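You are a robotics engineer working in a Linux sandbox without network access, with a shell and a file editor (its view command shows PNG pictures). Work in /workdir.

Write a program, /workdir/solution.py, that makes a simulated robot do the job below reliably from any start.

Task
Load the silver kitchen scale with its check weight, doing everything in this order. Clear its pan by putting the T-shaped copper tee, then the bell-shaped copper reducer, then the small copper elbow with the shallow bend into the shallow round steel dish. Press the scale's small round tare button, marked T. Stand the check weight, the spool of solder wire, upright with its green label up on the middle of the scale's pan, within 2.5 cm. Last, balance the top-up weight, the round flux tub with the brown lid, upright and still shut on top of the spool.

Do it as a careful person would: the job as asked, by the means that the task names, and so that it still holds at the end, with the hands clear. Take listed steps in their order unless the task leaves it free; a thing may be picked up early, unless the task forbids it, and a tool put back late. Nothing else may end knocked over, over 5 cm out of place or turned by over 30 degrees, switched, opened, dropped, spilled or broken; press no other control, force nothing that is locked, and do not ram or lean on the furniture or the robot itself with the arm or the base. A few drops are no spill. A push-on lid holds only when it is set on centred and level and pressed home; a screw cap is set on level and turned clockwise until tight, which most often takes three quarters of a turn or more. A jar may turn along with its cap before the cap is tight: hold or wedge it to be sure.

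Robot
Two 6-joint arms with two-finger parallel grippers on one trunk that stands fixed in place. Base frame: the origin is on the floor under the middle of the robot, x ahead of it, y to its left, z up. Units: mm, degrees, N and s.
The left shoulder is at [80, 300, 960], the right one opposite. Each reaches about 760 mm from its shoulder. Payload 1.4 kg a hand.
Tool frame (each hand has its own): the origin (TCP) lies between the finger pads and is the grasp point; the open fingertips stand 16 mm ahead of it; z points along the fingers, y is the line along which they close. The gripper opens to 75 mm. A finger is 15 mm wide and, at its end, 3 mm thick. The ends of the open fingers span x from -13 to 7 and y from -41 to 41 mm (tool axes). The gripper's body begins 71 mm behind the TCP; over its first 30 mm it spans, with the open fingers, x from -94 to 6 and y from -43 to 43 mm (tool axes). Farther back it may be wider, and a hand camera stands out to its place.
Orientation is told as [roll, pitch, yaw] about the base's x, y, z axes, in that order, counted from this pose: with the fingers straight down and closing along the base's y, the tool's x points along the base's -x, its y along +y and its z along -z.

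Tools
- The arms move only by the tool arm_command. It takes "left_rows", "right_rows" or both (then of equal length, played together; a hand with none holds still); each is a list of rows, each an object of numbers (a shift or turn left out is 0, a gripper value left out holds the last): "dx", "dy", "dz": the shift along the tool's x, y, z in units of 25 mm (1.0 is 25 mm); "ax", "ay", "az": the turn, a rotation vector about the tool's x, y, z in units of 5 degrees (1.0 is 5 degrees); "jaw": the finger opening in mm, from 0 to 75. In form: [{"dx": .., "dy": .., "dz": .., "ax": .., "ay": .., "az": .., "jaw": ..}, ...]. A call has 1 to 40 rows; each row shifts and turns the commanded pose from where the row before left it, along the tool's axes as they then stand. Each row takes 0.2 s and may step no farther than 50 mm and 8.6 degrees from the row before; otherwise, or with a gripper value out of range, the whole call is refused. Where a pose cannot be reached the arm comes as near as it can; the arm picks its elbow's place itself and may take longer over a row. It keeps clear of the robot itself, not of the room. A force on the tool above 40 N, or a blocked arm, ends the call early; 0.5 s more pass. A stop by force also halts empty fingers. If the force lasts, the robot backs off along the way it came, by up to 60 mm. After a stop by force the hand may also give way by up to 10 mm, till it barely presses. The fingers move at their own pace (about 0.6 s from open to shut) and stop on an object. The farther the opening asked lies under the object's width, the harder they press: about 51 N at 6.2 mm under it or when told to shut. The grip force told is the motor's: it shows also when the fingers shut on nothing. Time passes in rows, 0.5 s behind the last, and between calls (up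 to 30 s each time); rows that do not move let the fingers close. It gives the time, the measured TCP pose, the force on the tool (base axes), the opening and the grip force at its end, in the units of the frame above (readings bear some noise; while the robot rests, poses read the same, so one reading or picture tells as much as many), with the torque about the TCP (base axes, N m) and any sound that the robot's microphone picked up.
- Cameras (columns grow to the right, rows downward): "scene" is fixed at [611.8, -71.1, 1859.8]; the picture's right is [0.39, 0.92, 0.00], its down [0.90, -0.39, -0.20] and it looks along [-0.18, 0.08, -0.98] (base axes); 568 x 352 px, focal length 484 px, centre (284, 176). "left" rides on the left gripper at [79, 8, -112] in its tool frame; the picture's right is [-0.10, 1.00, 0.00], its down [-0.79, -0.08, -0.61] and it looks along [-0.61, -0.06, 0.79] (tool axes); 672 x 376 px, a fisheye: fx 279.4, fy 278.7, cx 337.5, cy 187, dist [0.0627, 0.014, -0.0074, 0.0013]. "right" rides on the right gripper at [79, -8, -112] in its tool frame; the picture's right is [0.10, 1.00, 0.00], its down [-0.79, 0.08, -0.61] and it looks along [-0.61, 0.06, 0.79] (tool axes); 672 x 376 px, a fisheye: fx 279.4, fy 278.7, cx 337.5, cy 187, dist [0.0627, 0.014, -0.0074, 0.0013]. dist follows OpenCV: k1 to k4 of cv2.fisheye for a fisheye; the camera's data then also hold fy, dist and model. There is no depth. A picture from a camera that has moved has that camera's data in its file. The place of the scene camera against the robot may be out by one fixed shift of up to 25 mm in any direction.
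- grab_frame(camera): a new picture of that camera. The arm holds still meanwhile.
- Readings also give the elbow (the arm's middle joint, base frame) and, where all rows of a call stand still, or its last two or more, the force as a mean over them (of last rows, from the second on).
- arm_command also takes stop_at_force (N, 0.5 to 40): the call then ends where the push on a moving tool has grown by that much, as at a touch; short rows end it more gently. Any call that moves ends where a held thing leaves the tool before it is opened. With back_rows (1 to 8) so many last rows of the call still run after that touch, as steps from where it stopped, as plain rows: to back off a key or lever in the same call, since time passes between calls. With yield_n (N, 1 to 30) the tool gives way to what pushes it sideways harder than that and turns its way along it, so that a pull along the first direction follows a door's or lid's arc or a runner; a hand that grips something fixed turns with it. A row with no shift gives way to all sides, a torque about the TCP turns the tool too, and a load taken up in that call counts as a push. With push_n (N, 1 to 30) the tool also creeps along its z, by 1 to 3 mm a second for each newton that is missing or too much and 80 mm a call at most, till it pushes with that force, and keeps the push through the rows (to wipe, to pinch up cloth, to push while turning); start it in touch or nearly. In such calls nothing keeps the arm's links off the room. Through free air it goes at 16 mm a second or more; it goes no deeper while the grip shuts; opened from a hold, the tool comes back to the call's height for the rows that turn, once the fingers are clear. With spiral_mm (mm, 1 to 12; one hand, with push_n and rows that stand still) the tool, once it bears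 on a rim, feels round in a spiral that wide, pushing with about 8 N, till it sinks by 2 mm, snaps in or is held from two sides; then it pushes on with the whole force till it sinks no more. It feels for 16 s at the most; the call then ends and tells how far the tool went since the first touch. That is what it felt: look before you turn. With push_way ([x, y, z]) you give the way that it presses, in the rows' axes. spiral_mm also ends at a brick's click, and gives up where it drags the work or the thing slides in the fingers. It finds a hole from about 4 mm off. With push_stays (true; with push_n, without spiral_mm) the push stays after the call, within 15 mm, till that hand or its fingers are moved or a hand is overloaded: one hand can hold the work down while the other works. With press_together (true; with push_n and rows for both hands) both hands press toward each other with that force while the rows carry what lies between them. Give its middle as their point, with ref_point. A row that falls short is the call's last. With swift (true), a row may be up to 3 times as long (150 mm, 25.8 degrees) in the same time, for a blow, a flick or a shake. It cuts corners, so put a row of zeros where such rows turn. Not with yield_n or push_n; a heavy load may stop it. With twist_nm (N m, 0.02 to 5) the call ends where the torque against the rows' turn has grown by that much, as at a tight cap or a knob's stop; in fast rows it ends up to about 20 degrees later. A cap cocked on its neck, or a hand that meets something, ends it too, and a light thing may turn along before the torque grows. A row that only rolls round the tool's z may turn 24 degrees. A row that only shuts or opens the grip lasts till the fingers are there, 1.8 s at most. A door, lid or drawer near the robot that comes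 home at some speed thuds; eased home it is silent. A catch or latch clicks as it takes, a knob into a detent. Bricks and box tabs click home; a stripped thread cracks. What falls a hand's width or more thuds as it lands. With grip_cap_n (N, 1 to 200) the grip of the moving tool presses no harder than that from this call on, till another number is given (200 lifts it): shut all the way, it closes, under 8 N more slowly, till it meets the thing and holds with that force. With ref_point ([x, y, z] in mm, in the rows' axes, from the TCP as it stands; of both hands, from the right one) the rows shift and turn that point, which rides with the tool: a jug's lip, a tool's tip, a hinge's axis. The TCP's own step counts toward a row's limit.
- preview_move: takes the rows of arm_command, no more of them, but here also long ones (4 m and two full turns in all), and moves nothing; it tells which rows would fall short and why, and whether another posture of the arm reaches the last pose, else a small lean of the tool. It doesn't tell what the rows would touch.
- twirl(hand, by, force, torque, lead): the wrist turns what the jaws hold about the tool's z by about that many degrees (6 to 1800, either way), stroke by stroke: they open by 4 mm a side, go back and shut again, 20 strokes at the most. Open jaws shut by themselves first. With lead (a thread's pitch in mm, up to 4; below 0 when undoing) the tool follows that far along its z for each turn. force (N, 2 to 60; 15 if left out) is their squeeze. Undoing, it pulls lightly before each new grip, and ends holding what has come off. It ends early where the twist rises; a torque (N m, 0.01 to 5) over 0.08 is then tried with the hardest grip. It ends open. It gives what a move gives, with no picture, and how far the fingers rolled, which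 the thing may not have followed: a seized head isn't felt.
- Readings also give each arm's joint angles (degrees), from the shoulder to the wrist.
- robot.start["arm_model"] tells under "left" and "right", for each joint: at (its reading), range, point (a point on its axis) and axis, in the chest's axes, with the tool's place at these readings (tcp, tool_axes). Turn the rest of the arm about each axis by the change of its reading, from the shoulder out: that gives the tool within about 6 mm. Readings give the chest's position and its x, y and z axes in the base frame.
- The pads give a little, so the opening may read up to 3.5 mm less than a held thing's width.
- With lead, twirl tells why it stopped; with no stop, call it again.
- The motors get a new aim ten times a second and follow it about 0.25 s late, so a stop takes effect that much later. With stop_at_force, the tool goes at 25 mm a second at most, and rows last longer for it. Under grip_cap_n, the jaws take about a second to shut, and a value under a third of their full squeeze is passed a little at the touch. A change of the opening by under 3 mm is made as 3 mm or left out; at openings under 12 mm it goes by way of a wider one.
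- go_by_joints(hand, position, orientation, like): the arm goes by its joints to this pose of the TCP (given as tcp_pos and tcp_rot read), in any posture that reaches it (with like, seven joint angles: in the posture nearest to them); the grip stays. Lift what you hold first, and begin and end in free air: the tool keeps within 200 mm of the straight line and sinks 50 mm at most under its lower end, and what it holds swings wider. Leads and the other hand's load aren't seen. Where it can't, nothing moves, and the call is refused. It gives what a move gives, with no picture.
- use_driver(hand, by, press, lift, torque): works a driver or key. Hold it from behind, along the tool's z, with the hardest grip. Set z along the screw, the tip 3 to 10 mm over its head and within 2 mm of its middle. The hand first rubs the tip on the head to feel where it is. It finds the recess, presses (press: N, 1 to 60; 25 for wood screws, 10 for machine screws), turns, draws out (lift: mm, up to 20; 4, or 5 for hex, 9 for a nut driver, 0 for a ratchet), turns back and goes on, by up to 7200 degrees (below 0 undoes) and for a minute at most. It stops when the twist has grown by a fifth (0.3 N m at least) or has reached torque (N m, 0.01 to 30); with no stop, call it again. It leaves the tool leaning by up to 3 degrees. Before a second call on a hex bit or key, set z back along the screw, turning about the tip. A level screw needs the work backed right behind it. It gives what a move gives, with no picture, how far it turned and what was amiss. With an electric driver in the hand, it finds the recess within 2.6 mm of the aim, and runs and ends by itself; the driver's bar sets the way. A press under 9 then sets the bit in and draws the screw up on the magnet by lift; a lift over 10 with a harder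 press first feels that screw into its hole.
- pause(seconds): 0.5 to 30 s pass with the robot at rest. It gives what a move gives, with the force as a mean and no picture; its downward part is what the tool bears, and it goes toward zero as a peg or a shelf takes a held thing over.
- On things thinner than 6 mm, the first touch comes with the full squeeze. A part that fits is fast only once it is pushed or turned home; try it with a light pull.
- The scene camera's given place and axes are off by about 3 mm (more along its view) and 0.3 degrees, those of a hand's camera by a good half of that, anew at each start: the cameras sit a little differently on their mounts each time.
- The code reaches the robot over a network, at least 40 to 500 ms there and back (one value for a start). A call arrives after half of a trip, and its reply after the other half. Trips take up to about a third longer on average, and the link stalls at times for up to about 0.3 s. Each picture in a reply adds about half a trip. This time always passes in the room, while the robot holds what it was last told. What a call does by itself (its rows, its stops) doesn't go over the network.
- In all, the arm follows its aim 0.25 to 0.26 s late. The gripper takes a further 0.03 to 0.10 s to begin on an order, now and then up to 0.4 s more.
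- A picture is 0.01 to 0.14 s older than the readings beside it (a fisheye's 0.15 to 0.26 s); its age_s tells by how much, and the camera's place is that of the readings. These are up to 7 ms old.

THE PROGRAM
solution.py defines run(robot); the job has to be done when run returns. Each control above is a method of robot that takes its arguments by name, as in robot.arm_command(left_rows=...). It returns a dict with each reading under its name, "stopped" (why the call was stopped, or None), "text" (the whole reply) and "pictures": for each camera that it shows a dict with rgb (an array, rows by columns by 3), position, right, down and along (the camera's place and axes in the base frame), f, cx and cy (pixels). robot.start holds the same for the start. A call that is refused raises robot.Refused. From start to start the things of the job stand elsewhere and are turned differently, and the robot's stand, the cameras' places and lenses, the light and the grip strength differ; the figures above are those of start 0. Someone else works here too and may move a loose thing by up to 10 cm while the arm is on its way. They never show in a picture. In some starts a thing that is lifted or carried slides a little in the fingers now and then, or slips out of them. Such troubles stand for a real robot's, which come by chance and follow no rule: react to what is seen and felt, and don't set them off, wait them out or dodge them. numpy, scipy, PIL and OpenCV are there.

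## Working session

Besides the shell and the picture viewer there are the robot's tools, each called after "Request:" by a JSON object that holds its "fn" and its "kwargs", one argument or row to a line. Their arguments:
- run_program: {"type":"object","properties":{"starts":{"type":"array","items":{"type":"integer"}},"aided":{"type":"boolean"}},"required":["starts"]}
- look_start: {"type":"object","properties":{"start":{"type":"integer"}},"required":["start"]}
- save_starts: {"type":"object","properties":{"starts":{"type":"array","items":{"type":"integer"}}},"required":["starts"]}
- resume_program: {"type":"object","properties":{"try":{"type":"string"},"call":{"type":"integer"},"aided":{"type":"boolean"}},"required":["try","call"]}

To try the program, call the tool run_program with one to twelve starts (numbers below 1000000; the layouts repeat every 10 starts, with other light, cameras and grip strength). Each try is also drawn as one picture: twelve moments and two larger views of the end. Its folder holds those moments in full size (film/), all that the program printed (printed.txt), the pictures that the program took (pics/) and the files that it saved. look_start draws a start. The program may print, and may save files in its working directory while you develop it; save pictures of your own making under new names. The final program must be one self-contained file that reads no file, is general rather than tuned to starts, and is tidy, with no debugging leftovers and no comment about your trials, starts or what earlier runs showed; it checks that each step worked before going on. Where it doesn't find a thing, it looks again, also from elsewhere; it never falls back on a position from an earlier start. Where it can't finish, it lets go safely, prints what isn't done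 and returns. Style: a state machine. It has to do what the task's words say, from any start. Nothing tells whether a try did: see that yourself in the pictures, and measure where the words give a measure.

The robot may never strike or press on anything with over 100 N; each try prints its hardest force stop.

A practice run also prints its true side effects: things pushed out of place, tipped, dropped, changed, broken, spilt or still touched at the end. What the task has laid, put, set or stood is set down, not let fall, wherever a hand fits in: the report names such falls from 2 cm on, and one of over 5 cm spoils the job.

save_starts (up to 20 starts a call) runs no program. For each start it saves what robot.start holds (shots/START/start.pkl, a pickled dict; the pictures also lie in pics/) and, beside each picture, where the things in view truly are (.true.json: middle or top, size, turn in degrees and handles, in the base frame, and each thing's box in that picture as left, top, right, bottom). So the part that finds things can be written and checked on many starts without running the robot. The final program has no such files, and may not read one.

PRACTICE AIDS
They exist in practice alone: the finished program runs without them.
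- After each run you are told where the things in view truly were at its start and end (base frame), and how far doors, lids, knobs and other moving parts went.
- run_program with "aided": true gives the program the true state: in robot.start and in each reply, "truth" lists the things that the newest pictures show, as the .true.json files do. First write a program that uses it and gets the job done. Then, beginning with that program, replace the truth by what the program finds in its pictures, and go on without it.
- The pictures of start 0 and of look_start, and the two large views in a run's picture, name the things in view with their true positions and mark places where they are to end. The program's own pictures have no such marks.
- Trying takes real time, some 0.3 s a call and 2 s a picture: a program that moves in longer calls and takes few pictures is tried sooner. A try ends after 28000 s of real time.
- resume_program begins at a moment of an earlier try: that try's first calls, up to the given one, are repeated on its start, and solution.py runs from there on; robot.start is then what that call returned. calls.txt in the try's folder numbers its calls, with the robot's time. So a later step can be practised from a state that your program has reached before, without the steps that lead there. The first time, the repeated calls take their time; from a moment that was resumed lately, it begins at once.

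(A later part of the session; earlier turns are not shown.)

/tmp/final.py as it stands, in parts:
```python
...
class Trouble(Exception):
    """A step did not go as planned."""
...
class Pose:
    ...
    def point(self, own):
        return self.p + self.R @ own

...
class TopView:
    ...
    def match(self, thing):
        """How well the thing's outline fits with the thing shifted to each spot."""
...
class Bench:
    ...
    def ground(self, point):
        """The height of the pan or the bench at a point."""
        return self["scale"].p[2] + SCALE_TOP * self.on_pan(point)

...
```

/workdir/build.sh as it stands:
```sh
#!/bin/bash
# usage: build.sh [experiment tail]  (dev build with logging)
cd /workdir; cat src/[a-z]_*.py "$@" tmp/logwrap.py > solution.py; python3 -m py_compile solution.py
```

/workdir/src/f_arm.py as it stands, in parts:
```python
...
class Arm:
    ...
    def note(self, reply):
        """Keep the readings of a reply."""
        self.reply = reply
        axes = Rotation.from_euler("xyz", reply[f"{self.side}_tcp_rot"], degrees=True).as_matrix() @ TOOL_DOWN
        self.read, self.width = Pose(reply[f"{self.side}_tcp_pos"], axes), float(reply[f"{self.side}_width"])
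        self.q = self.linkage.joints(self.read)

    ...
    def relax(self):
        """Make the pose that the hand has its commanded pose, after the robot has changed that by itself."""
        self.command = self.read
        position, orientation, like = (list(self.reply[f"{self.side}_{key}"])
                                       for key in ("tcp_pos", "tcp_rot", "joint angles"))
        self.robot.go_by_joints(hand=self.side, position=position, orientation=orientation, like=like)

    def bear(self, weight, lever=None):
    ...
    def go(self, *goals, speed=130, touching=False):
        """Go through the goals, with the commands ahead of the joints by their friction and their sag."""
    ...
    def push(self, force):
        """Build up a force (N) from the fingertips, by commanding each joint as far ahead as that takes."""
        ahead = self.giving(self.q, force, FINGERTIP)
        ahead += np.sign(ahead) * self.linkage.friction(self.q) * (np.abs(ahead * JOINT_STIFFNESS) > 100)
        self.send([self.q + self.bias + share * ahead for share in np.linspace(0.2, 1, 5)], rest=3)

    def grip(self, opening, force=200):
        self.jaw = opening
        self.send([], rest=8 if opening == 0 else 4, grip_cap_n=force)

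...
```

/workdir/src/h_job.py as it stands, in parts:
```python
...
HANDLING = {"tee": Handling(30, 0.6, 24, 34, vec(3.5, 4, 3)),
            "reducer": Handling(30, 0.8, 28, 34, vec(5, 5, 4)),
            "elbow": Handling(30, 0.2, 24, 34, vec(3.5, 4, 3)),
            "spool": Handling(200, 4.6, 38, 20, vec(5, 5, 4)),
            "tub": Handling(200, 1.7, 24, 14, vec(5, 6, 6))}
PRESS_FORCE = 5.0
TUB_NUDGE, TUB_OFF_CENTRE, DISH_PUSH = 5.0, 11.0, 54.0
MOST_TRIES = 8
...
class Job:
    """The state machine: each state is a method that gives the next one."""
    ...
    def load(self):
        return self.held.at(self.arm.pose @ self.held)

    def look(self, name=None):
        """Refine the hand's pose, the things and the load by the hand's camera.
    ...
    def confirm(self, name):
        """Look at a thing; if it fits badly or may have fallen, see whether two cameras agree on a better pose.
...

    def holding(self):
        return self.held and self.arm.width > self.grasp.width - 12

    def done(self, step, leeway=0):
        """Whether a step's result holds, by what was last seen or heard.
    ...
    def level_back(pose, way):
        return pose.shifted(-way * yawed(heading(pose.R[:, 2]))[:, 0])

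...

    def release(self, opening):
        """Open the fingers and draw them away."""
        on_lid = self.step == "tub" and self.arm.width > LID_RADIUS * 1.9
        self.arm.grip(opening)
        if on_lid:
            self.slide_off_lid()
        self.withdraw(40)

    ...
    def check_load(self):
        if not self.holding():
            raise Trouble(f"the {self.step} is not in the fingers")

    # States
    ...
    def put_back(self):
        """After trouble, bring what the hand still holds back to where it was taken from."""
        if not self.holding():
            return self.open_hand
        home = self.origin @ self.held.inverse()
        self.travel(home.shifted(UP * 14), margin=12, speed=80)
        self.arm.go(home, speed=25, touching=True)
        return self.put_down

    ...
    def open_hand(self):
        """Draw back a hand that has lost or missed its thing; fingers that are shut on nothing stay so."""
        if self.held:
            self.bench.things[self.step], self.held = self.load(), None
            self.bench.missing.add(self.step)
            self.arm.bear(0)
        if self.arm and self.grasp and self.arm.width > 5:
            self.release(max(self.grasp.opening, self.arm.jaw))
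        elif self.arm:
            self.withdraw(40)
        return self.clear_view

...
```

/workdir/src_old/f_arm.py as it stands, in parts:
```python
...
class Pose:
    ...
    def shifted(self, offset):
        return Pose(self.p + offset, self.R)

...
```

```bash
cd /workdir && python3 - <<'EOF'
p='src/f_arm.py'
s=open(p).read()
s=s.replace('''        self.robot.go_by_joints(hand=self.side, position=position, orientation=orientation, like=like)
''','''        self.note(self.robot.go_by_joints(hand=self.side, position=position, orientation=orientation, like=like))
''')
open(p,'w').write(s)
p='src/h_job.py'
s=open(p).read()
s=s.replace('''    def holding(self):
        return self.held and self.arm.width > self.grasp.width - 12
''','''    def holding(self):
        return self.held and self.arm.width > EMPTY_WIDTH
''')
s=s.replace('''        if not self.holding():
            raise Trouble(f"the {self.step} is not in the fingers")
''','''        if self.arm.width < max(self.grasp.width - 12, EMPTY_WIDTH):
            raise Trouble(f"the {self.step} has slipped in the fingers")
''')
s=s.replace('''PRESS_FORCE = 5.0
''','''PRESS_FORCE, EMPTY_WIDTH = 5.0, 5.0
''')
s=s.replace('''self.grasp and self.arm.width > 5:''','''self.grasp and self.arm.width > EMPTY_WIDTH:''')
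s=s.replace('''        """After trouble, bring what the hand still holds back to where it was taken from."""
        if not self.holding():
            return self.open_hand
''','''        """After trouble, bring what the hand still holds, however it hangs there, back to where it was taken from."""
        if self.held:
            self.arm.grip(0, HANDLING[self.step].squeeze)
        if not self.holding():
            return self.open_hand
        self.look()
''')
open(p,'w').write(s)
EOF
cat > tmp/replay.py <<'EOF'


_live_run = run
def run(robot):
    log = _pickle.load(open(REPLAY[0] + '/log.pkl', 'rb'))
    for n, k, r in log:
        for p in r.get('pictures', {}).values(): p['rgb'] = cv2.imdecode(p['rgb'], 1)
    class R:
        start = log[0][2]; Refused = robot.Refused; k = 0
        def __getattr__(s, name):
            def f(**kw):
                R.k += 1
                if R.k <= REPLAY[1]:
                    assert log[R.k][0] == name, (R.k, name)
                    return log[R.k][2]
                return getattr(robot, name)(**kw)
            return f
    _live_run(R())
EOF
cat > tmp/ex_cling.py <<'EOF'


REPLAY = ('/workdir/runs/040_start451', 109)
def slide_off_lid(self):
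    forces = [0, 3, 4, 5, 6, 6]
    while np.linalg.norm(self.arm.pose.p - self.bench["tub"].point(GRIPS["tub"][0].spot)) < 37:
        if not forces:
            raise Trouble("the tub clings to the fingers")
        force, pose = forces.pop(0), self.arm.pose
        if force:
            self.arm.push(-UP * force)
        else:
            self.arm.go(self.level_back(pose, 17).shifted(-UP * 13), speed=20, touching=True)
        self.confirm("tub")
        print(force, "hand-tub", self.arm.pose.p - self.bench["tub"].point(GRIPS["tub"][0].spot), "tub-spool", self.bench["tub"].p - self.bench["spool"].p, np.degrees(np.arccos(-self.arm.pose.R[2, 2])), self.arm.reply[self.arm.side + "_ft_force"])
Job.slide_off_lid = slide_off_lid
Job.centre_tub = Job.report
EOF
./build.sh tmp/ex_cling.py && cat tmp/replay.py >> solution.py; sed -n 108,111p runs/040_start451/calls.txt
```

```text
108 277.8 s grab_frame
109 280.2 s arm_command
110 282.3 s arm_command
111 284.9 s arm_command
```

Request:
{"fn": "resume_program", "kwargs": {
  "try": "040_start451",
  "call": 109
}}

```text
start 451: the program ran to its end; ended at 332 s after 11 calls; force stops 0; side effects: none; picture: runs/041_start451/film.png
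truly, at the start (base frame, mm): copper tee middle [558.0, 117.0, 919.0], turned 90.0 degrees; steel parts dish middle [589.0, 258.0, 911.0], turned 81.0 degrees; copper reducer coupling middle [472.0, 39.0, 942.0], turned 70.0 degrees; shallow copper elbow middle [495.0, 125.0, 917.0], turned 90.0 degrees; kitchen scale tare button middle [424.0, 15.0, 909.0], slid to -0.0 (shut 0.0, open 2.0); solder wire spool middle [490.0, -142.0, 911.0], turned 90.0 degrees; kitchen scale pan top [528.0, 70.0, 908.0], turned -90.0 degrees; flux tub middle [410.0, 260.0, 908.0], turned 90.0 degrees; flux tub lid middle [410.0, 260.0, 924.0], turned 90.0 degrees; kitchen scale middle [510.0, 70.0, 899.0], turned -90.0 degrees; tape measure middle [660.0, -130.0, 923.0], turned 120.0 degrees; eighth bend of the thin copper strip middle [370.0, 591.0, 890.0], turned to -0.0 degrees (shut 0.0, open 70.0); seventh bend of the thin copper strip middle [407.0, 592.0, 890.0], turned to -0.0 degrees (shut 0.0, open 70.0); sixth bend of the thin copper strip middle [443.0, 592.0, 890.0], turned to -0.0 degrees (shut 0.0, open 70.0); fifth bend of the thin copper strip middle [479.0, 593.0, 890.0], turned to -0.0 degrees (shut 0.0, open 70.0); thin copper strip middle [515.0, 593.0, 890.0], turned 90.0 degrees
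truly, at the end (base frame, mm): copper tee middle [602.0, 285.0, 915.0], turned 88.0 degrees; steel parts dish middle [589.0, 258.0, 911.0], turned 81.0 degrees; copper reducer coupling middle [603.0, 234.0, 938.0], turned 63.0 degrees; shallow copper elbow middle [557.0, 254.0, 913.0], turned 61.0 degrees; kitchen scale tare button middle [424.0, 15.0, 909.0], slid to -0.0 (shut 0.0, open 2.0); solder wire spool middle [510.0, 62.0, 929.0], turned 125.0 degrees; kitchen scale pan top [528.0, 70.0, 908.0], turned -90.0 degrees; flux tub middle [526.0, 85.0, 968.0], turned 74.0 degrees; flux tub lid middle [526.0, 85.0, 984.0], turned 74.0 degrees
truly, parts that move: kitchen scale tare button slides from 0 (shut) to 2 (open) mm: -0 at the start, -0 to 2 on the way, -0 at the end; eighth bend of the thin copper strip turns from 0 (shut) to 70 (open) degrees: -0 at the start, -0 to -0 on the way, -0 at the end; seventh bend of the thin copper strip turns from 0 (shut) to 70 (open) degrees: -0 at the start, -0 to -0 on the way, -0 at the end; sixth bend of the thin copper strip turns from 0 (shut) to 70 (open) degrees: -0 at the start, -0 to -0 on the way, -0 at the end; fifth bend of the thin copper strip turns from 0 (shut) to 70 (open) degrees: -0 at the start, -0 to -0 on the way, -0 at the end; fourth bend of the thin copper strip turns from 0 (shut) to 70 (open) degrees: -0 at the start, -0 to -0 on the way, -0 at the end; third bend of the thin copper strip turns from 0 (shut) to 70 (open) degrees: -0 at the start, -0 to -0 on the way, -0 at the end; second bend of the thin copper strip turns from 0 (shut) to 70 (open) degrees: -0 at the start, -0 to -0 on the way, -0 at the end
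0 hand-tub [-19.    9.1  -3.9] tub-spool [-4.4  0.4 42.3] 45.74660869759835 [4.2, -2.2, 1.7]
3 hand-tub [-25.7  12.8 -19.2] tub-spool [-5.5  0.3 42.3] 42.49682488830034 [1.1, -1.3, 3.1]
4 hand-tub [-32.2  13.8 -33.7] tub-spool [-7.1  2.2 42.3] 39.515432304999415 [0.9, -1.0, 3.6]
The job is done.
```

```bash
cd /workdir && python3 - <<'EOF'
p='src/h_job.py'
s=open(p).read()
a=s.index('    def slide_off_lid(self):')
b=s.index('    def release(self, opening):')
new='''    def slide_off_lid(self):
        """The open fingers may cling to the tub's lid: push them down its side, which holds it on its support."""
        start = self.arm.pose.p - self.bench["tub"].p
        for force in (3, 3.5, 4.5, 6):
            self.arm.push(-UP * force)
            self.confirm("tub")
            if np.linalg.norm(self.arm.pose.p - self.bench["tub"].p - start) > 13:
                return
        raise Trouble("the tub clings to the fingers")

'''
s=s[:a]+new+s[b:]
open(p,'w').write(s)
EOF
cat > tmp/ex_cling.py <<'EOF'


REPLAY = ('/workdir/runs/040_start451', 109)
_confirm = Job.confirm
def confirm(self, name):
    _confirm(self, name)
    if name == "tub" and not self.held and self.done("tub"):
        print("hand-tub", self.arm.pose.p - self.bench["tub"].point(GRIPS["tub"][0].spot), "tub-spool", self.bench["tub"].p - self.bench["spool"].p, np.degrees(np.arccos(-self.arm.pose.R[2, 2])), self.arm.reply[self.arm.side + "_ft_force"])
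Job.confirm = confirm
Job.centre_tub = Job.report
EOF
./build.sh tmp/ex_cling.py && cat tmp/replay.py >> solution.py
```

```text
(no output)
```

Request:
{"fn": "resume_program", "kwargs": {
  "try": "040_start451",
  "call": 109
}}

```text
start 451: the program ran to its end; ended at 325 s after 7 calls; force stops 0; side effects: none; picture: runs/042_start451/film.png
truly, at the start (base frame, mm): copper tee middle [558.0, 117.0, 919.0], turned 90.0 degrees; steel parts dish middle [589.0, 258.0, 911.0], turned 81.0 degrees; copper reducer coupling middle [472.0, 39.0, 942.0], turned 70.0 degrees; shallow copper elbow middle [495.0, 125.0, 917.0], turned 90.0 degrees; kitchen scale tare button middle [424.0, 15.0, 909.0], slid to -0.0 (shut 0.0, open 2.0); solder wire spool middle [490.0, -142.0, 911.0], turned 90.0 degrees; kitchen scale pan top [528.0, 70.0, 908.0], turned -90.0 degrees; flux tub middle [410.0, 260.0, 908.0], turned 90.0 degrees; flux tub lid middle [410.0, 260.0, 924.0], turned 90.0 degrees; kitchen scale middle [510.0, 70.0, 899.0], turned -90.0 degrees; tape measure middle [660.0, -130.0, 923.0], turned 120.0 degrees; eighth bend of the thin copper strip middle [370.0, 591.0, 890.0], turned to -0.0 degrees (shut 0.0, open 70.0); seventh bend of the thin copper strip middle [407.0, 592.0, 890.0], turned to -0.0 degrees (shut 0.0, open 70.0); sixth bend of the thin copper strip middle [443.0, 592.0, 890.0], turned to -0.0 degrees (shut 0.0, open 70.0); fifth bend of the thin copper strip middle [479.0, 593.0, 890.0], turned to -0.0 degrees (shut 0.0, open 70.0); thin copper strip middle [515.0, 593.0, 890.0], turned 90.0 degrees
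truly, at the end (base frame, mm): copper tee middle [602.0, 285.0, 915.0], turned 88.0 degrees; steel parts dish middle [589.0, 258.0, 911.0], turned 81.0 degrees; copper reducer coupling middle [603.0, 234.0, 938.0], turned 63.0 degrees; shallow copper elbow middle [557.0, 254.0, 913.0], turned 61.0 degrees; kitchen scale tare button middle [424.0, 15.0, 909.0], slid to -0.0 (shut 0.0, open 2.0); solder wire spool middle [511.0, 62.0, 929.0], turned 126.0 degrees; kitchen scale pan top [528.0, 70.0, 908.0], turned -90.0 degrees; flux tub middle [534.0, 81.0, 968.0], turned 75.0 degrees; flux tub lid middle [534.0, 81.0, 984.0], turned 75.0 degrees
truly, parts that move: kitchen scale tare button slides from 0 (shut) to 2 (open) mm: -0 at the start, -0 to -0 on the way, -0 at the end; eighth bend of the thin copper strip turns from 0 (shut) to 70 (open) degrees: -0 at the start, -0 to -0 on the way, -0 at the end; seventh bend of the thin copper strip turns from 0 (shut) to 70 (open) degrees: -0 at the start, -0 to -0 on the way, -0 at the end; sixth bend of the thin copper strip turns from 0 (shut) to 70 (open) degrees: -0 at the start, -0 to -0 on the way, -0 at the end; fifth bend of the thin copper strip turns from 0 (shut) to 70 (open) degrees: -0 at the start, -0 to -0 on the way, -0 at the end
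hand-tub [-26.8  12.  -23.1] tub-spool [ 0.9 -1.4 42.3] 38.90416505219619 [-0.5, 0.6, 1.0]
The job is done.
```

```bash
cd /workdir && sed -i "s#040_start451', 109#037_start443', 110#" tmp/ex_cling.py && ./build.sh tmp/ex_cling.py && cat tmp/replay.py >> solution.py
```

```text
(no output)
```

Request:
{"fn": "resume_program", "kwargs": {
  "try": "037_start443",
  "call": 110
}}

```text
start 443: the program ran to its end; ended at 308 s after 9 calls; force stops 0; side effects: none; picture: runs/043_start443/film.png
truly, at the start (base frame, mm): copper tee middle [558.0, 117.0, 919.0], turned 90.0 degrees; steel parts dish middle [654.0, 261.0, 911.0], turned -108.0 degrees; copper reducer coupling middle [493.0, 49.0, 942.0], turned 173.0 degrees; shallow copper elbow middle [495.0, 125.0, 917.0], turned 90.0 degrees; kitchen scale tare button middle [424.0, 15.0, 909.0], slid to -0.0 (shut 0.0, open 2.0); solder wire spool middle [447.0, -133.0, 911.0], turned 90.0 degrees; kitchen scale pan top [528.0, 70.0, 908.0], turned -90.0 degrees; flux tub middle [410.0, 260.0, 908.0], turned 90.0 degrees; flux tub lid middle [410.0, 260.0, 924.0], turned 90.0 degrees; kitchen scale middle [510.0, 70.0, 899.0], turned -90.0 degrees; tape measure middle [660.0, -130.0, 923.0], turned 120.0 degrees; eighth bend of the thin copper strip middle [370.0, 591.0, 890.0], turned to -0.0 degrees (shut 0.0, open 70.0); seventh bend of the thin copper strip middle [407.0, 592.0, 890.0], turned to -0.0 degrees (shut 0.0, open 70.0); sixth bend of the thin copper strip middle [443.0, 592.0, 890.0], turned to -0.0 degrees (shut 0.0, open 70.0); fifth bend of the thin copper strip middle [479.0, 593.0, 890.0], turned to -0.0 degrees (shut 0.0, open 70.0); thin copper strip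 middle [515.0, 593.0, 890.0], turned 90.0 degrees
truly, at the end (base frame, mm): copper tee middle [666.0, 291.0, 915.0], turned 97.0 degrees; steel parts dish middle [654.0, 261.0, 911.0], turned -107.0 degrees; copper reducer coupling middle [661.0, 237.0, 938.0], turned -162.0 degrees; shallow copper elbow middle [622.0, 265.0, 913.0], turned 65.0 degrees; kitchen scale tare button middle [424.0, 15.0, 909.0], slid to -0.0 (shut 0.0, open 2.0); solder wire spool middle [512.0, 60.0, 929.0], turned 123.0 degrees; kitchen scale pan top [528.0, 70.0, 908.0], turned -90.0 degrees; flux tub middle [538.0, 81.0, 968.0], turned 72.0 degrees; flux tub lid middle [538.0, 81.0, 984.0], turned 72.0 degrees; kitchen scale middle [510.0, 70.0, 899.0], turned -90.0 degrees
truly, parts that move: kitchen scale tare button slides from 0 (shut) to 2 (open) mm: -0 at the start, -0 to 2 on the way, -0 at the end; eighth bend of the thin copper strip turns from 0 (shut) to 70 (open) degrees: -0 at the start, -0 to -0 on the way, -0 at the end; seventh bend of the thin copper strip turns from 0 (shut) to 70 (open) degrees: -0 at the start, -0 to -0 on the way, -0 at the end; sixth bend of the thin copper strip turns from 0 (shut) to 70 (open) degrees: -0 at the start, -0 to -0 on the way, -0 at the end; fifth bend of the thin copper strip turns from 0 (shut) to 70 (open) degrees: -0 at the start, -0 to -0 on the way, -0 at the end; fourth bend of the thin copper strip turns from 0 (shut) to 70 (open) degrees: -0 at the start, -0 to -0 on the way, -0 at the end; third bend of the thin copper strip turns from 0 (shut) to 70 (open) degrees: -0 at the start, -0 to -0 on the way, -0 at the end; first bend of the thin copper strip turns from 0 (shut) to 70 (open) degrees: -0 at the start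, -0 to -0 on the way, -0 at the end
hand-tub [-20.3   7.3 -11.7] tub-spool [ 1.8  2.6 42.2] 48.88080400886682 [-0.1, -0.1, 3.9]
hand-tub [-35.1  14.  -38.8] tub-spool [ 1.4  2.1 42.2] 43.40256518761867 [-1.3, 1.3, 0.2]
The job is done.
```

```bash
cd /workdir && python3 - <<'EOF'
p='src/h_job.py'
s=open(p).read()
s=s.replace('''        start = self.arm.pose.p - self.bench["tub"].p
''','''        start = self.arm.pose.p - self.bench["tub"].p
        room = self.arm.pose.point(FINGERTIP)[2] - self.bench.ground(self.bench["tub"].p)
''')
s=s.replace('''self.bench["tub"].p - start) > 13:''','''self.bench["tub"].p - start) > min(13, room - 3):''')
open(p,'w').write(s)
EOF
cat > tmp/ex_neck.py <<'EOF'


REPLAY = ('/workdir/runs/040_start456', 35)
_hit = set(); _set_down = Job.set_down
def set_down(self):
    if self.step not in _hit and self.step == "tub":
        _hit.add(self.step)
        raise Trouble("test")
    return _set_down(self)
Job.set_down = set_down
EOF
./build.sh tmp/ex_neck.py && cat tmp/replay.py >> solution.py
```

```text
(no output)
```

Request:
{"fn": "resume_program", "kwargs": {
  "try": "040_start456",
  "call": 35
}}

```text
start 456: the program ran to its end; ended at 479 s after 146 calls; force stops 0; side effects: none; picture: runs/044_start456/film.png
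truly, at the start (base frame, mm): copper tee middle [608.0, 17.0, 919.0], turned 90.0 degrees; steel parts dish middle [664.0, 170.0, 911.0], turned -123.0 degrees; copper reducer coupling middle [509.0, -55.0, 942.0], turned 103.0 degrees; shallow copper elbow middle [545.0, 25.0, 917.0], turned 90.0 degrees; kitchen scale tare button middle [474.0, -85.0, 909.0], slid to -0.0 (shut 0.0, open 2.0); solder wire spool middle [461.0, -267.0, 911.0], turned 90.0 degrees; kitchen scale pan top [578.0, -30.0, 908.0], turned -90.0 degrees; flux tub middle [460.0, 160.0, 908.0], turned 90.0 degrees; flux tub lid middle [460.0, 160.0, 924.0], turned 90.0 degrees; eighth bend of the thin copper strip middle [420.0, 491.0, 890.0], turned to -0.0 degrees (shut 0.0, open 70.0); seventh bend of the thin copper strip middle [457.0, 492.0, 890.0], turned to -0.0 degrees (shut 0.0, open 70.0); sixth bend of the thin copper strip middle [493.0, 492.0, 890.0], turned to -0.0 degrees (shut 0.0, open 70.0); fifth bend of the thin copper strip middle [529.0, 493.0, 890.0], turned to -0.0 degrees (shut 0.0, open 70.0); thin copper strip middle [565.0, 493.0, 890.0], turned 90.0 degrees; fourth bend of the thin copper strip middle [601.0, 494.0, 890.0], turned to -0.0 degrees (shut 0.0, open 70.0); kitchen scale middle [560.0, -30.0, 899.0], turned -90.0 degrees
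truly, at the end (base frame, mm): copper tee middle [676.0, 201.0, 915.0], turned 103.0 degrees; steel parts dish middle [664.0, 170.0, 911.0], turned -123.0 degrees; copper reducer coupling middle [667.0, 146.0, 938.0], turned 166.0 degrees; shallow copper elbow middle [631.0, 174.0, 913.0], turned 15.0 degrees; kitchen scale tare button middle [474.0, -85.0, 909.0], slid to -0.0 (shut 0.0, open 2.0); solder wire spool middle [565.0, -32.0, 929.0], turned 114.0 degrees; kitchen scale pan top [578.0, -30.0, 908.0], turned -90.0 degrees; flux tub middle [601.0, -17.0, 968.0], turned 74.0 degrees; sixth bend of the thin copper strip middle [493.0, 492.0, 890.0], turned to -0.0 degrees (shut 0.0, open 70.0); fifth bend of the thin copper strip middle [529.0, 493.0, 890.0], turned to -0.0 degrees (shut 0.0, open 70.0); thin copper strip middle [565.0, 493.0, 890.0], turned 90.0 degrees; fourth bend of the thin copper strip middle [601.0, 494.0, 890.0], turned to -0.0 degrees (shut 0.0, open 70.0); third bend of the thin copper strip middle [637.0, 494.0, 890.0], turned to -0.0 degrees (shut 0.0, open 70.0); first bend of the large copper sheet middle [628.0, 550.0, 890.0], turned to -0.0 degrees (shut 0.0, open 45.0); second bend of the large copper sheet middle [628.0, 607.0, 890.0], turned to -0.0 degrees (shut 0.0, open 45.0); second bend of the thin copper strip middle [673.0, 495.0, 890.0], turned to -0.0 degrees (shut 0.0, open 70.0)
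truly, parts that move: kitchen scale tare button slides from 0 (shut) to 2 (open) mm: -0 at the start, -0 to 2 on the way, -0 at the end; eighth bend of the thin copper strip turns from 0 (shut) to 70 (open) degrees: -0 at the start, -0 to -0 on the way, -0 at the end; seventh bend of the thin copper strip turns from 0 (shut) to 70 (open) degrees: -0 at the start, -0 to -0 on the way, -0 at the end; sixth bend of the thin copper strip turns from 0 (shut) to 70 (open) degrees: -0 at the start, -0 to -0 on the way, -0 at the end; fifth bend of the thin copper strip turns from 0 (shut) to 70 (open) degrees: -0 at the start, -0 to -0 on the way, -0 at the end; fourth bend of the thin copper strip turns from 0 (shut) to 70 (open) degrees: -0 at the start, -0 to -0 on the way, -0 at the end; third bend of the thin copper strip turns from 0 (shut) to 70 (open) degrees: -0 at the start, -0 to -0 on the way, -0 at the end; second bend of the thin copper strip turns from 0 (shut) to 70 (open) degrees: -0 at the start, -0 to -0 on the way, -0 at the end
Trouble in carry (reducer): stopped in row 9 (left hand): the held thing left the tool
Found the elbow in a new pose.
Trouble in take (elbow): the elbow is not between the fingers
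Trouble in set_down (tub): test
The job is done.
```

```bash
cd /workdir && awk '/^put_back/{f=1} /^survey/{f=0} f' runs/044_start456/dbg.txt | cut -c1-170;  awk '/^let_go tub/{f=1} /^clear/{f=0} f' runs/044_start456/dbg.txt | tail -5 | cut -c1-170
```

```text
put_back reducer left call 35 t 101.8
    grip 36 (0, 30) 17.1 31.2
    look 37 s84 err [-9.4 -6.1 -2.1] [ 0.7  2.3 -0.5] sca31/73 dis70/36 elb8/70 spo34/68 tee39/38 red2/27
    held [ -5.5   5.5 -42. ] tilt 5
    go 38 to [505.6 -73.  991.7] miss [-1.1 -1.5  0.8] 0.5 ln42 w17.1 F [-5.3  5.4 -3.1]
    go 39 to [505.6 -73.  977.7] miss [ 0.8 -0.8  3.5] 0.4 ln42 w17.1 F [ 3.8 -2.9 -0.3]
put_down reducer left call 39 t 134.0
    go 40 to [506.3 -73.8 977.9] miss [ 0.1 -0.9  3.2] 0.4 ln42 w17.1 F [ 5.7 -4.8  2.1]
    go 41 to [506.5 -74.6 977. ] miss [-0.2 -0.4  3.4] 0.7 ln43 w17.1 F [ 5.7 -3.4  2.1]
let_go reducer left call 41 t 137.7
    grip 42 (25.1,) 24.9 0.1
    go 43 to [ 484.3  -58.3 1020.4] miss [-0.8 -0.9  1.2] 0.5 ln43 w24.9 F [ 5.6 -3.5  1.7]
    look 44 s111 err [-8.8 -5.9 -1.9] [ 1.3  2.1 -0.2] sca33/51 dis73/23 elb0/35 spo46/68 red55/61d4
clear_view reducer left call 44 t 142.2
    go 45 to [ 276.6  425.  1050.1] miss [ 0.4 -0.4  1.2] 0.4 ln15 w38.1 F [-3.2 -2.  -2.5]
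put_back elbow left call 78 t 227.4
open_hand elbow left call 78 t 227.4
    grip 79 (29,) 29.1 0.0
    go 80 to [487.6  81.2 958.2] miss [-1.   0.7 -3.9] 0.7 ln37 w29.1 F [ 1.5 -2.4  0. ]
clear_view elbow left call 80 t 232.5
    go 81 to [ 276.6  425.  1050.1] miss [-0.5  0.2 -0.4] 0.3 ln15 w38.1 F [-1.4 -2.9 -2.1]
put_back tub right call 147 t 397.2
    grip 148 (0, 200) 73.4 52.1
    look 149 s161 err [ -8.7 -16.7  -1.7] [-2.3  0.1 -1.6] sca32/9 dis70/24 tee35/20 red48/37 elb23/33 spo65/69 tub72/65
    held [ 4.6  5.1 -8.9] tilt 10
    go 150 to [440.4 132.4 941.8] miss [-1.2 -0.   2.5] 0.4 ln56 w73.1 F [ 0.8 -0.7  0.9]
    go 151 to [440.4 132.4 927.8] miss [2.6 1.6 5.1] 1.3 ln57 w73.1 F [-1.6 -1.2  1.5]
put_down tub right call 151 t 408.5
    go 152 to [443.1 133.9 928. ] miss [0.6 1.7 4.3] 0.8 ln58 w73.1 F [ 0.6 -0.2  2. ]
    go 153 to [443.7 135.7 928.3] miss [-0.2  1.3  3.1] 0.5 ln58 w73.1 F [-2.1 -2.7  1.8]
let_go tub right call 153 t 412.2
    grip 154 (75.0,) 75.0 0.3
    look 156 s107 err [ -7.7 -21.7  -3.3] [-2.9  0.  -2.4] sca82/22 dis94/11 red60/18 spo42/29 tub56/82d2
    go 157 to [416.5 105.  945.3] miss [1.2 1.4 1.9] 0.3 ln55 w75.0 F [3.9 3.3 0.1]
    look 158 s129 err [ -7.7 -22.5  -3.7] [-3.1  0.2 -2.4] sca65/32 dis59/20 tee29/9 red74/28 spo47/44 tub49/76
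clear_view tub right call 158 t 419.9
    go 159 to [ 276.6 -425.  1050.1] miss [-0.7  0.7 -0. ] 0.3 ln15 w38.1 F [-0.8  1.6 -2.3]
let_go tub right call 174 t 464.1
    grip 175 (75.0,) 75.0 0.2
    look 177 s103 err [ -9.1 -17.3   0.9] [-2.9 -0.  -1.6] sca30/37 dis54/17 tee26/11 spo67/54 tub42/82d2
    go 178 to [543.9 -59.2 992.1] miss [0.7 1.3 1.5] 0.3 ln41 w75.0 F [5.6 2.8 1.4]
    look 179 s133 err [ -8.1 -18.7   0.2] [-3.  -0.1 -1.6] sca48/39 dis68/21 tee48/20 red63/12 elb14/33 spo71/47 tub38/76
```

```bash
cd /workdir && awk '/^clear_view reducer/{n++} n>=2{print} /^lift elbow/{exit}' runs/044_start456/dbg.txt | grep -v "seek \(scale\|dish\|tub\|spool\|tee\|reducer\)" | cut -c1-170
```

```text
clear_view reducer left call 65 t 194.8
    go 66 to [ 276.6  425.  1050.1] miss [ 1.4  1.1 -0.4] 0.1 ln15 w38.1 F [-0.8 -0.5 -2.5]
survey reducer None call 66 t 202.3
    seek elbow 0.48 [512.5  66.4 905. ] 138 1
approach elbow None call 67 t 202.3
    go 68 to [472.1  87.5 985.4] miss [-0.8  0.1  0.6] 0.4 ln37 w33.0 F [-3.4  1.8 -0.9]
    look 69 s151 err [-11.1  -7.2   2.5] [ 0.5  2.3 -0. ] sca39/94 dis62/33 tub46/31 elb23/69 spo38/69 tee32/45 red60/41
    seek elbow 0.63 [510.2  61.3 905. ] 166 1
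    seek elbow 0.46 [540.2  51.8 905. ] 116 1
    look 71 s153 err [-11.   -7.    2.6] [ 0.5  2.3 -0. ] sca39/95 dis63/31 tub46/31 elb28/72d2 spo39/69 tee28/45 red58/44
    go 72 to [494.1  72.4 942.4] miss [0.7 0.1 0.6] 0.3 ln38 w29.1 F [-2.9  1.2  0.1]
    look 73 s109 err [-12.2  -6.2   3.3] [ 0.7  2.3 -0.1] sca34/91 dis44/20 tub47/36 elb26/72d2 spo32/69 tee23/29 red67/29
take elbow left call 73 t 217.6
    go 74 to [508.8  65.4 917.5] miss [ 1.2 -2.  12.3] 1.8 ln39 w29.1 F [-6.8  2.8  2.8]
    look 75 s85 err [-12.6  -7.2   2.7] [ 0.6  2.4 -0.2] sca30/89 dis46/19 tub42/30 elb21/65d4 spo29/70 tee9/24 red73/25
    go 76 to [501.   67.3 946. ] miss [-0.2  0.3 -6. ] 0.7 ln39 w29.1 F [ 4.3 -1.4 -0.9]
    go 77 to [508.8  69.  917.5] miss [ 0.1  1.  -0.1] 0.3 ln38 w29.1 F [-4.7  2.1  0.3]
    look 78 s80 err [-12.9  -7.7   2.2] [ 0.4  2.4 -0.3] sca37/88 dis55/19 tub48/36 elb0/64 spo31/68 tee4/21 red62/11
put_back elbow left call 78 t 227.4
open_hand elbow left call 78 t 227.4
    grip 79 (29,) 29.1 0.0
    go 80 to [487.6  81.2 958.2] miss [-1.   0.7 -3.9] 0.7 ln37 w29.1 F [ 1.5 -2.4  0. ]
clear_view elbow left call 80 t 232.5
    go 81 to [ 276.6  425.  1050.1] miss [-0.5  0.2 -0.4] 0.3 ln15 w38.1 F [-1.4 -2.9 -2.1]
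survey elbow None call 81 t 238.8
    seek elbow 0.59 [510.1  99.6 905. ] -12 1
approach elbow None call 82 t 238.8
    go 83 to [486.8  84.4 987.4] miss [-1.7  0.9 -0.3] 0.2 ln31 w38.1 F [-4.9  3.7 -2.6]
    look 84 s65 err [ -8.7 -11.1   3.6] [0.5 2.  0.5] sca11/33 dis50/22 tub54/69 elb32/69 tee27/48 red29/23
    seek elbow 0.14 [526.4 114.7 905. ] 58 1
    seek elbow 0.34 [510.2  99.1 905. ] -14 1
    go 86 to [504.6  95.4 942. ] miss [ 0.9  0.3 -1.5] 0.3 ln31 w38.1 F [ 0.8 -0.6  1.5]
    look 87 s68 err [ -9.5 -11.6   3.1] [0.5 1.8 0.4] sca13/33 dis57/9 tub53/72 elb46/72 tee25/34 red38/20
    seek elbow 0.00 [359.6 -47.3 905. ] 0 1
    seek elbow 0.50 [510.5  99.2 905. ] -11 1
take elbow left call 88 t 254.6
    go 89 to [515.1 102.3 915.5] miss [ 1.  -0.2  1.3] 0.2 ln31 w38.1 F [ 0.6 -0.4  1.8]
    look 90 s58 err [ -9.7 -10.8   3.5] [0.4 1.4 0.4] sca17/24 dis36/10 tub48/74 elb49/64 tee26/23 red39/10
    grip 91 (0, 30) 17.4 25.8
lift elbow left call 91 t 263.7
```

```bash
cd /workdir && grep -E "^survey|seek scale" runs/044_start456/dbg.txt | cut -c1-80 | paste - - | head -14; python3 - <<'EOF'
import glob,re,numpy as np
for d in sorted(glob.glob('/workdir/runs/03[4-9]_*')+glob.glob('/workdir/runs/04*')):
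    try: L=open(d+'/dbg.txt').read().split('\n')
    except: continue
    S=[];st=''
    for l in L:
        if l and l[0]!=' ': st=l.split()[0]
        m=re.match(r'\s+seek scale (\S+) \[([^]]*)\] (\S+)',l)
        if m and st=='survey': S.append([float(m[1])]+[float(x) for x in m[2].split()]+[float(m[3])])
    S=np.array(S)
    if len(S):
        dev=np.abs(S[:,1:]-np.median(S[:,1:],0))
        if dev.max()>2.5 or S[:,0].min()<0.42: print(d[-12:], S[:,0], dev.max(0).round(1))
EOF
```

```text
survey None None call 2 t 7.8	    seek scale 0.57 [554.  -40.8 896.2] 0 1
survey tee None call 23 t 70.6	    seek scale 0.57 [554.  -41.  896.2] 0 1
survey reducer None call 45 t 150.2	    seek scale 0.58 [554.  -40.7 896.2] 0 1
survey reducer None call 66 t 202.3	    seek scale 0.54 [553.4 -40.7 896.2] 0 1
survey elbow None call 81 t 238.8	    seek scale 0.53 [553.5 -40.7 896.2] 0 1
survey elbow None call 102 t 292.6	    seek scale 0.53 [553.5 -40.7 896.2] 0 1
survey tare None call 114 t 321.2	    seek scale 0.53 [553.5 -40.7 896.2] 0 1
survey spool None call 135 t 367.6	    seek scale 0.53 [553.6 -40.7 896.2] 0 1
survey tub None call 159 t 428.4	    seek scale 0.53 [553.6 -40.7 896.2] 0 1
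survey tub None call 180 t 478.6	    seek scale 0.53 [553.5 -40.7 896.2] 0 1
040_start459 [0.41 0.41 0.43 0.43 0.43 0.43 0.43] [0.1 0.  0.  0. ]
```

```bash
cd /workdir && ./build.sh && cp solution.py versions/v045.py && rm -rf versions/src_045 && cp -r src versions/src_045; awk 'length>120' src/*.py; grep -n "level_back\|def ground\|\.ground(" src/*.py | cut -c1-140
```

```text
src/e_scene.py:136:    def ground(self, point):
src/e_scene.py:146:        return self["scale"].p[2] if name == "dish" else self.ground(point)
src/h_job.py:175:    def level_back(pose, way):
src/h_job.py:184:        room = self.arm.pose.point(FINGERTIP)[2] - self.bench.ground(self.bench["tub"].p)
src/h_job.py:288:            arm.go(*[self.level_back(goal, way) for way in ((12, -TUB_NUDGE) if name == "tub" else (0,))], speed=25)
```

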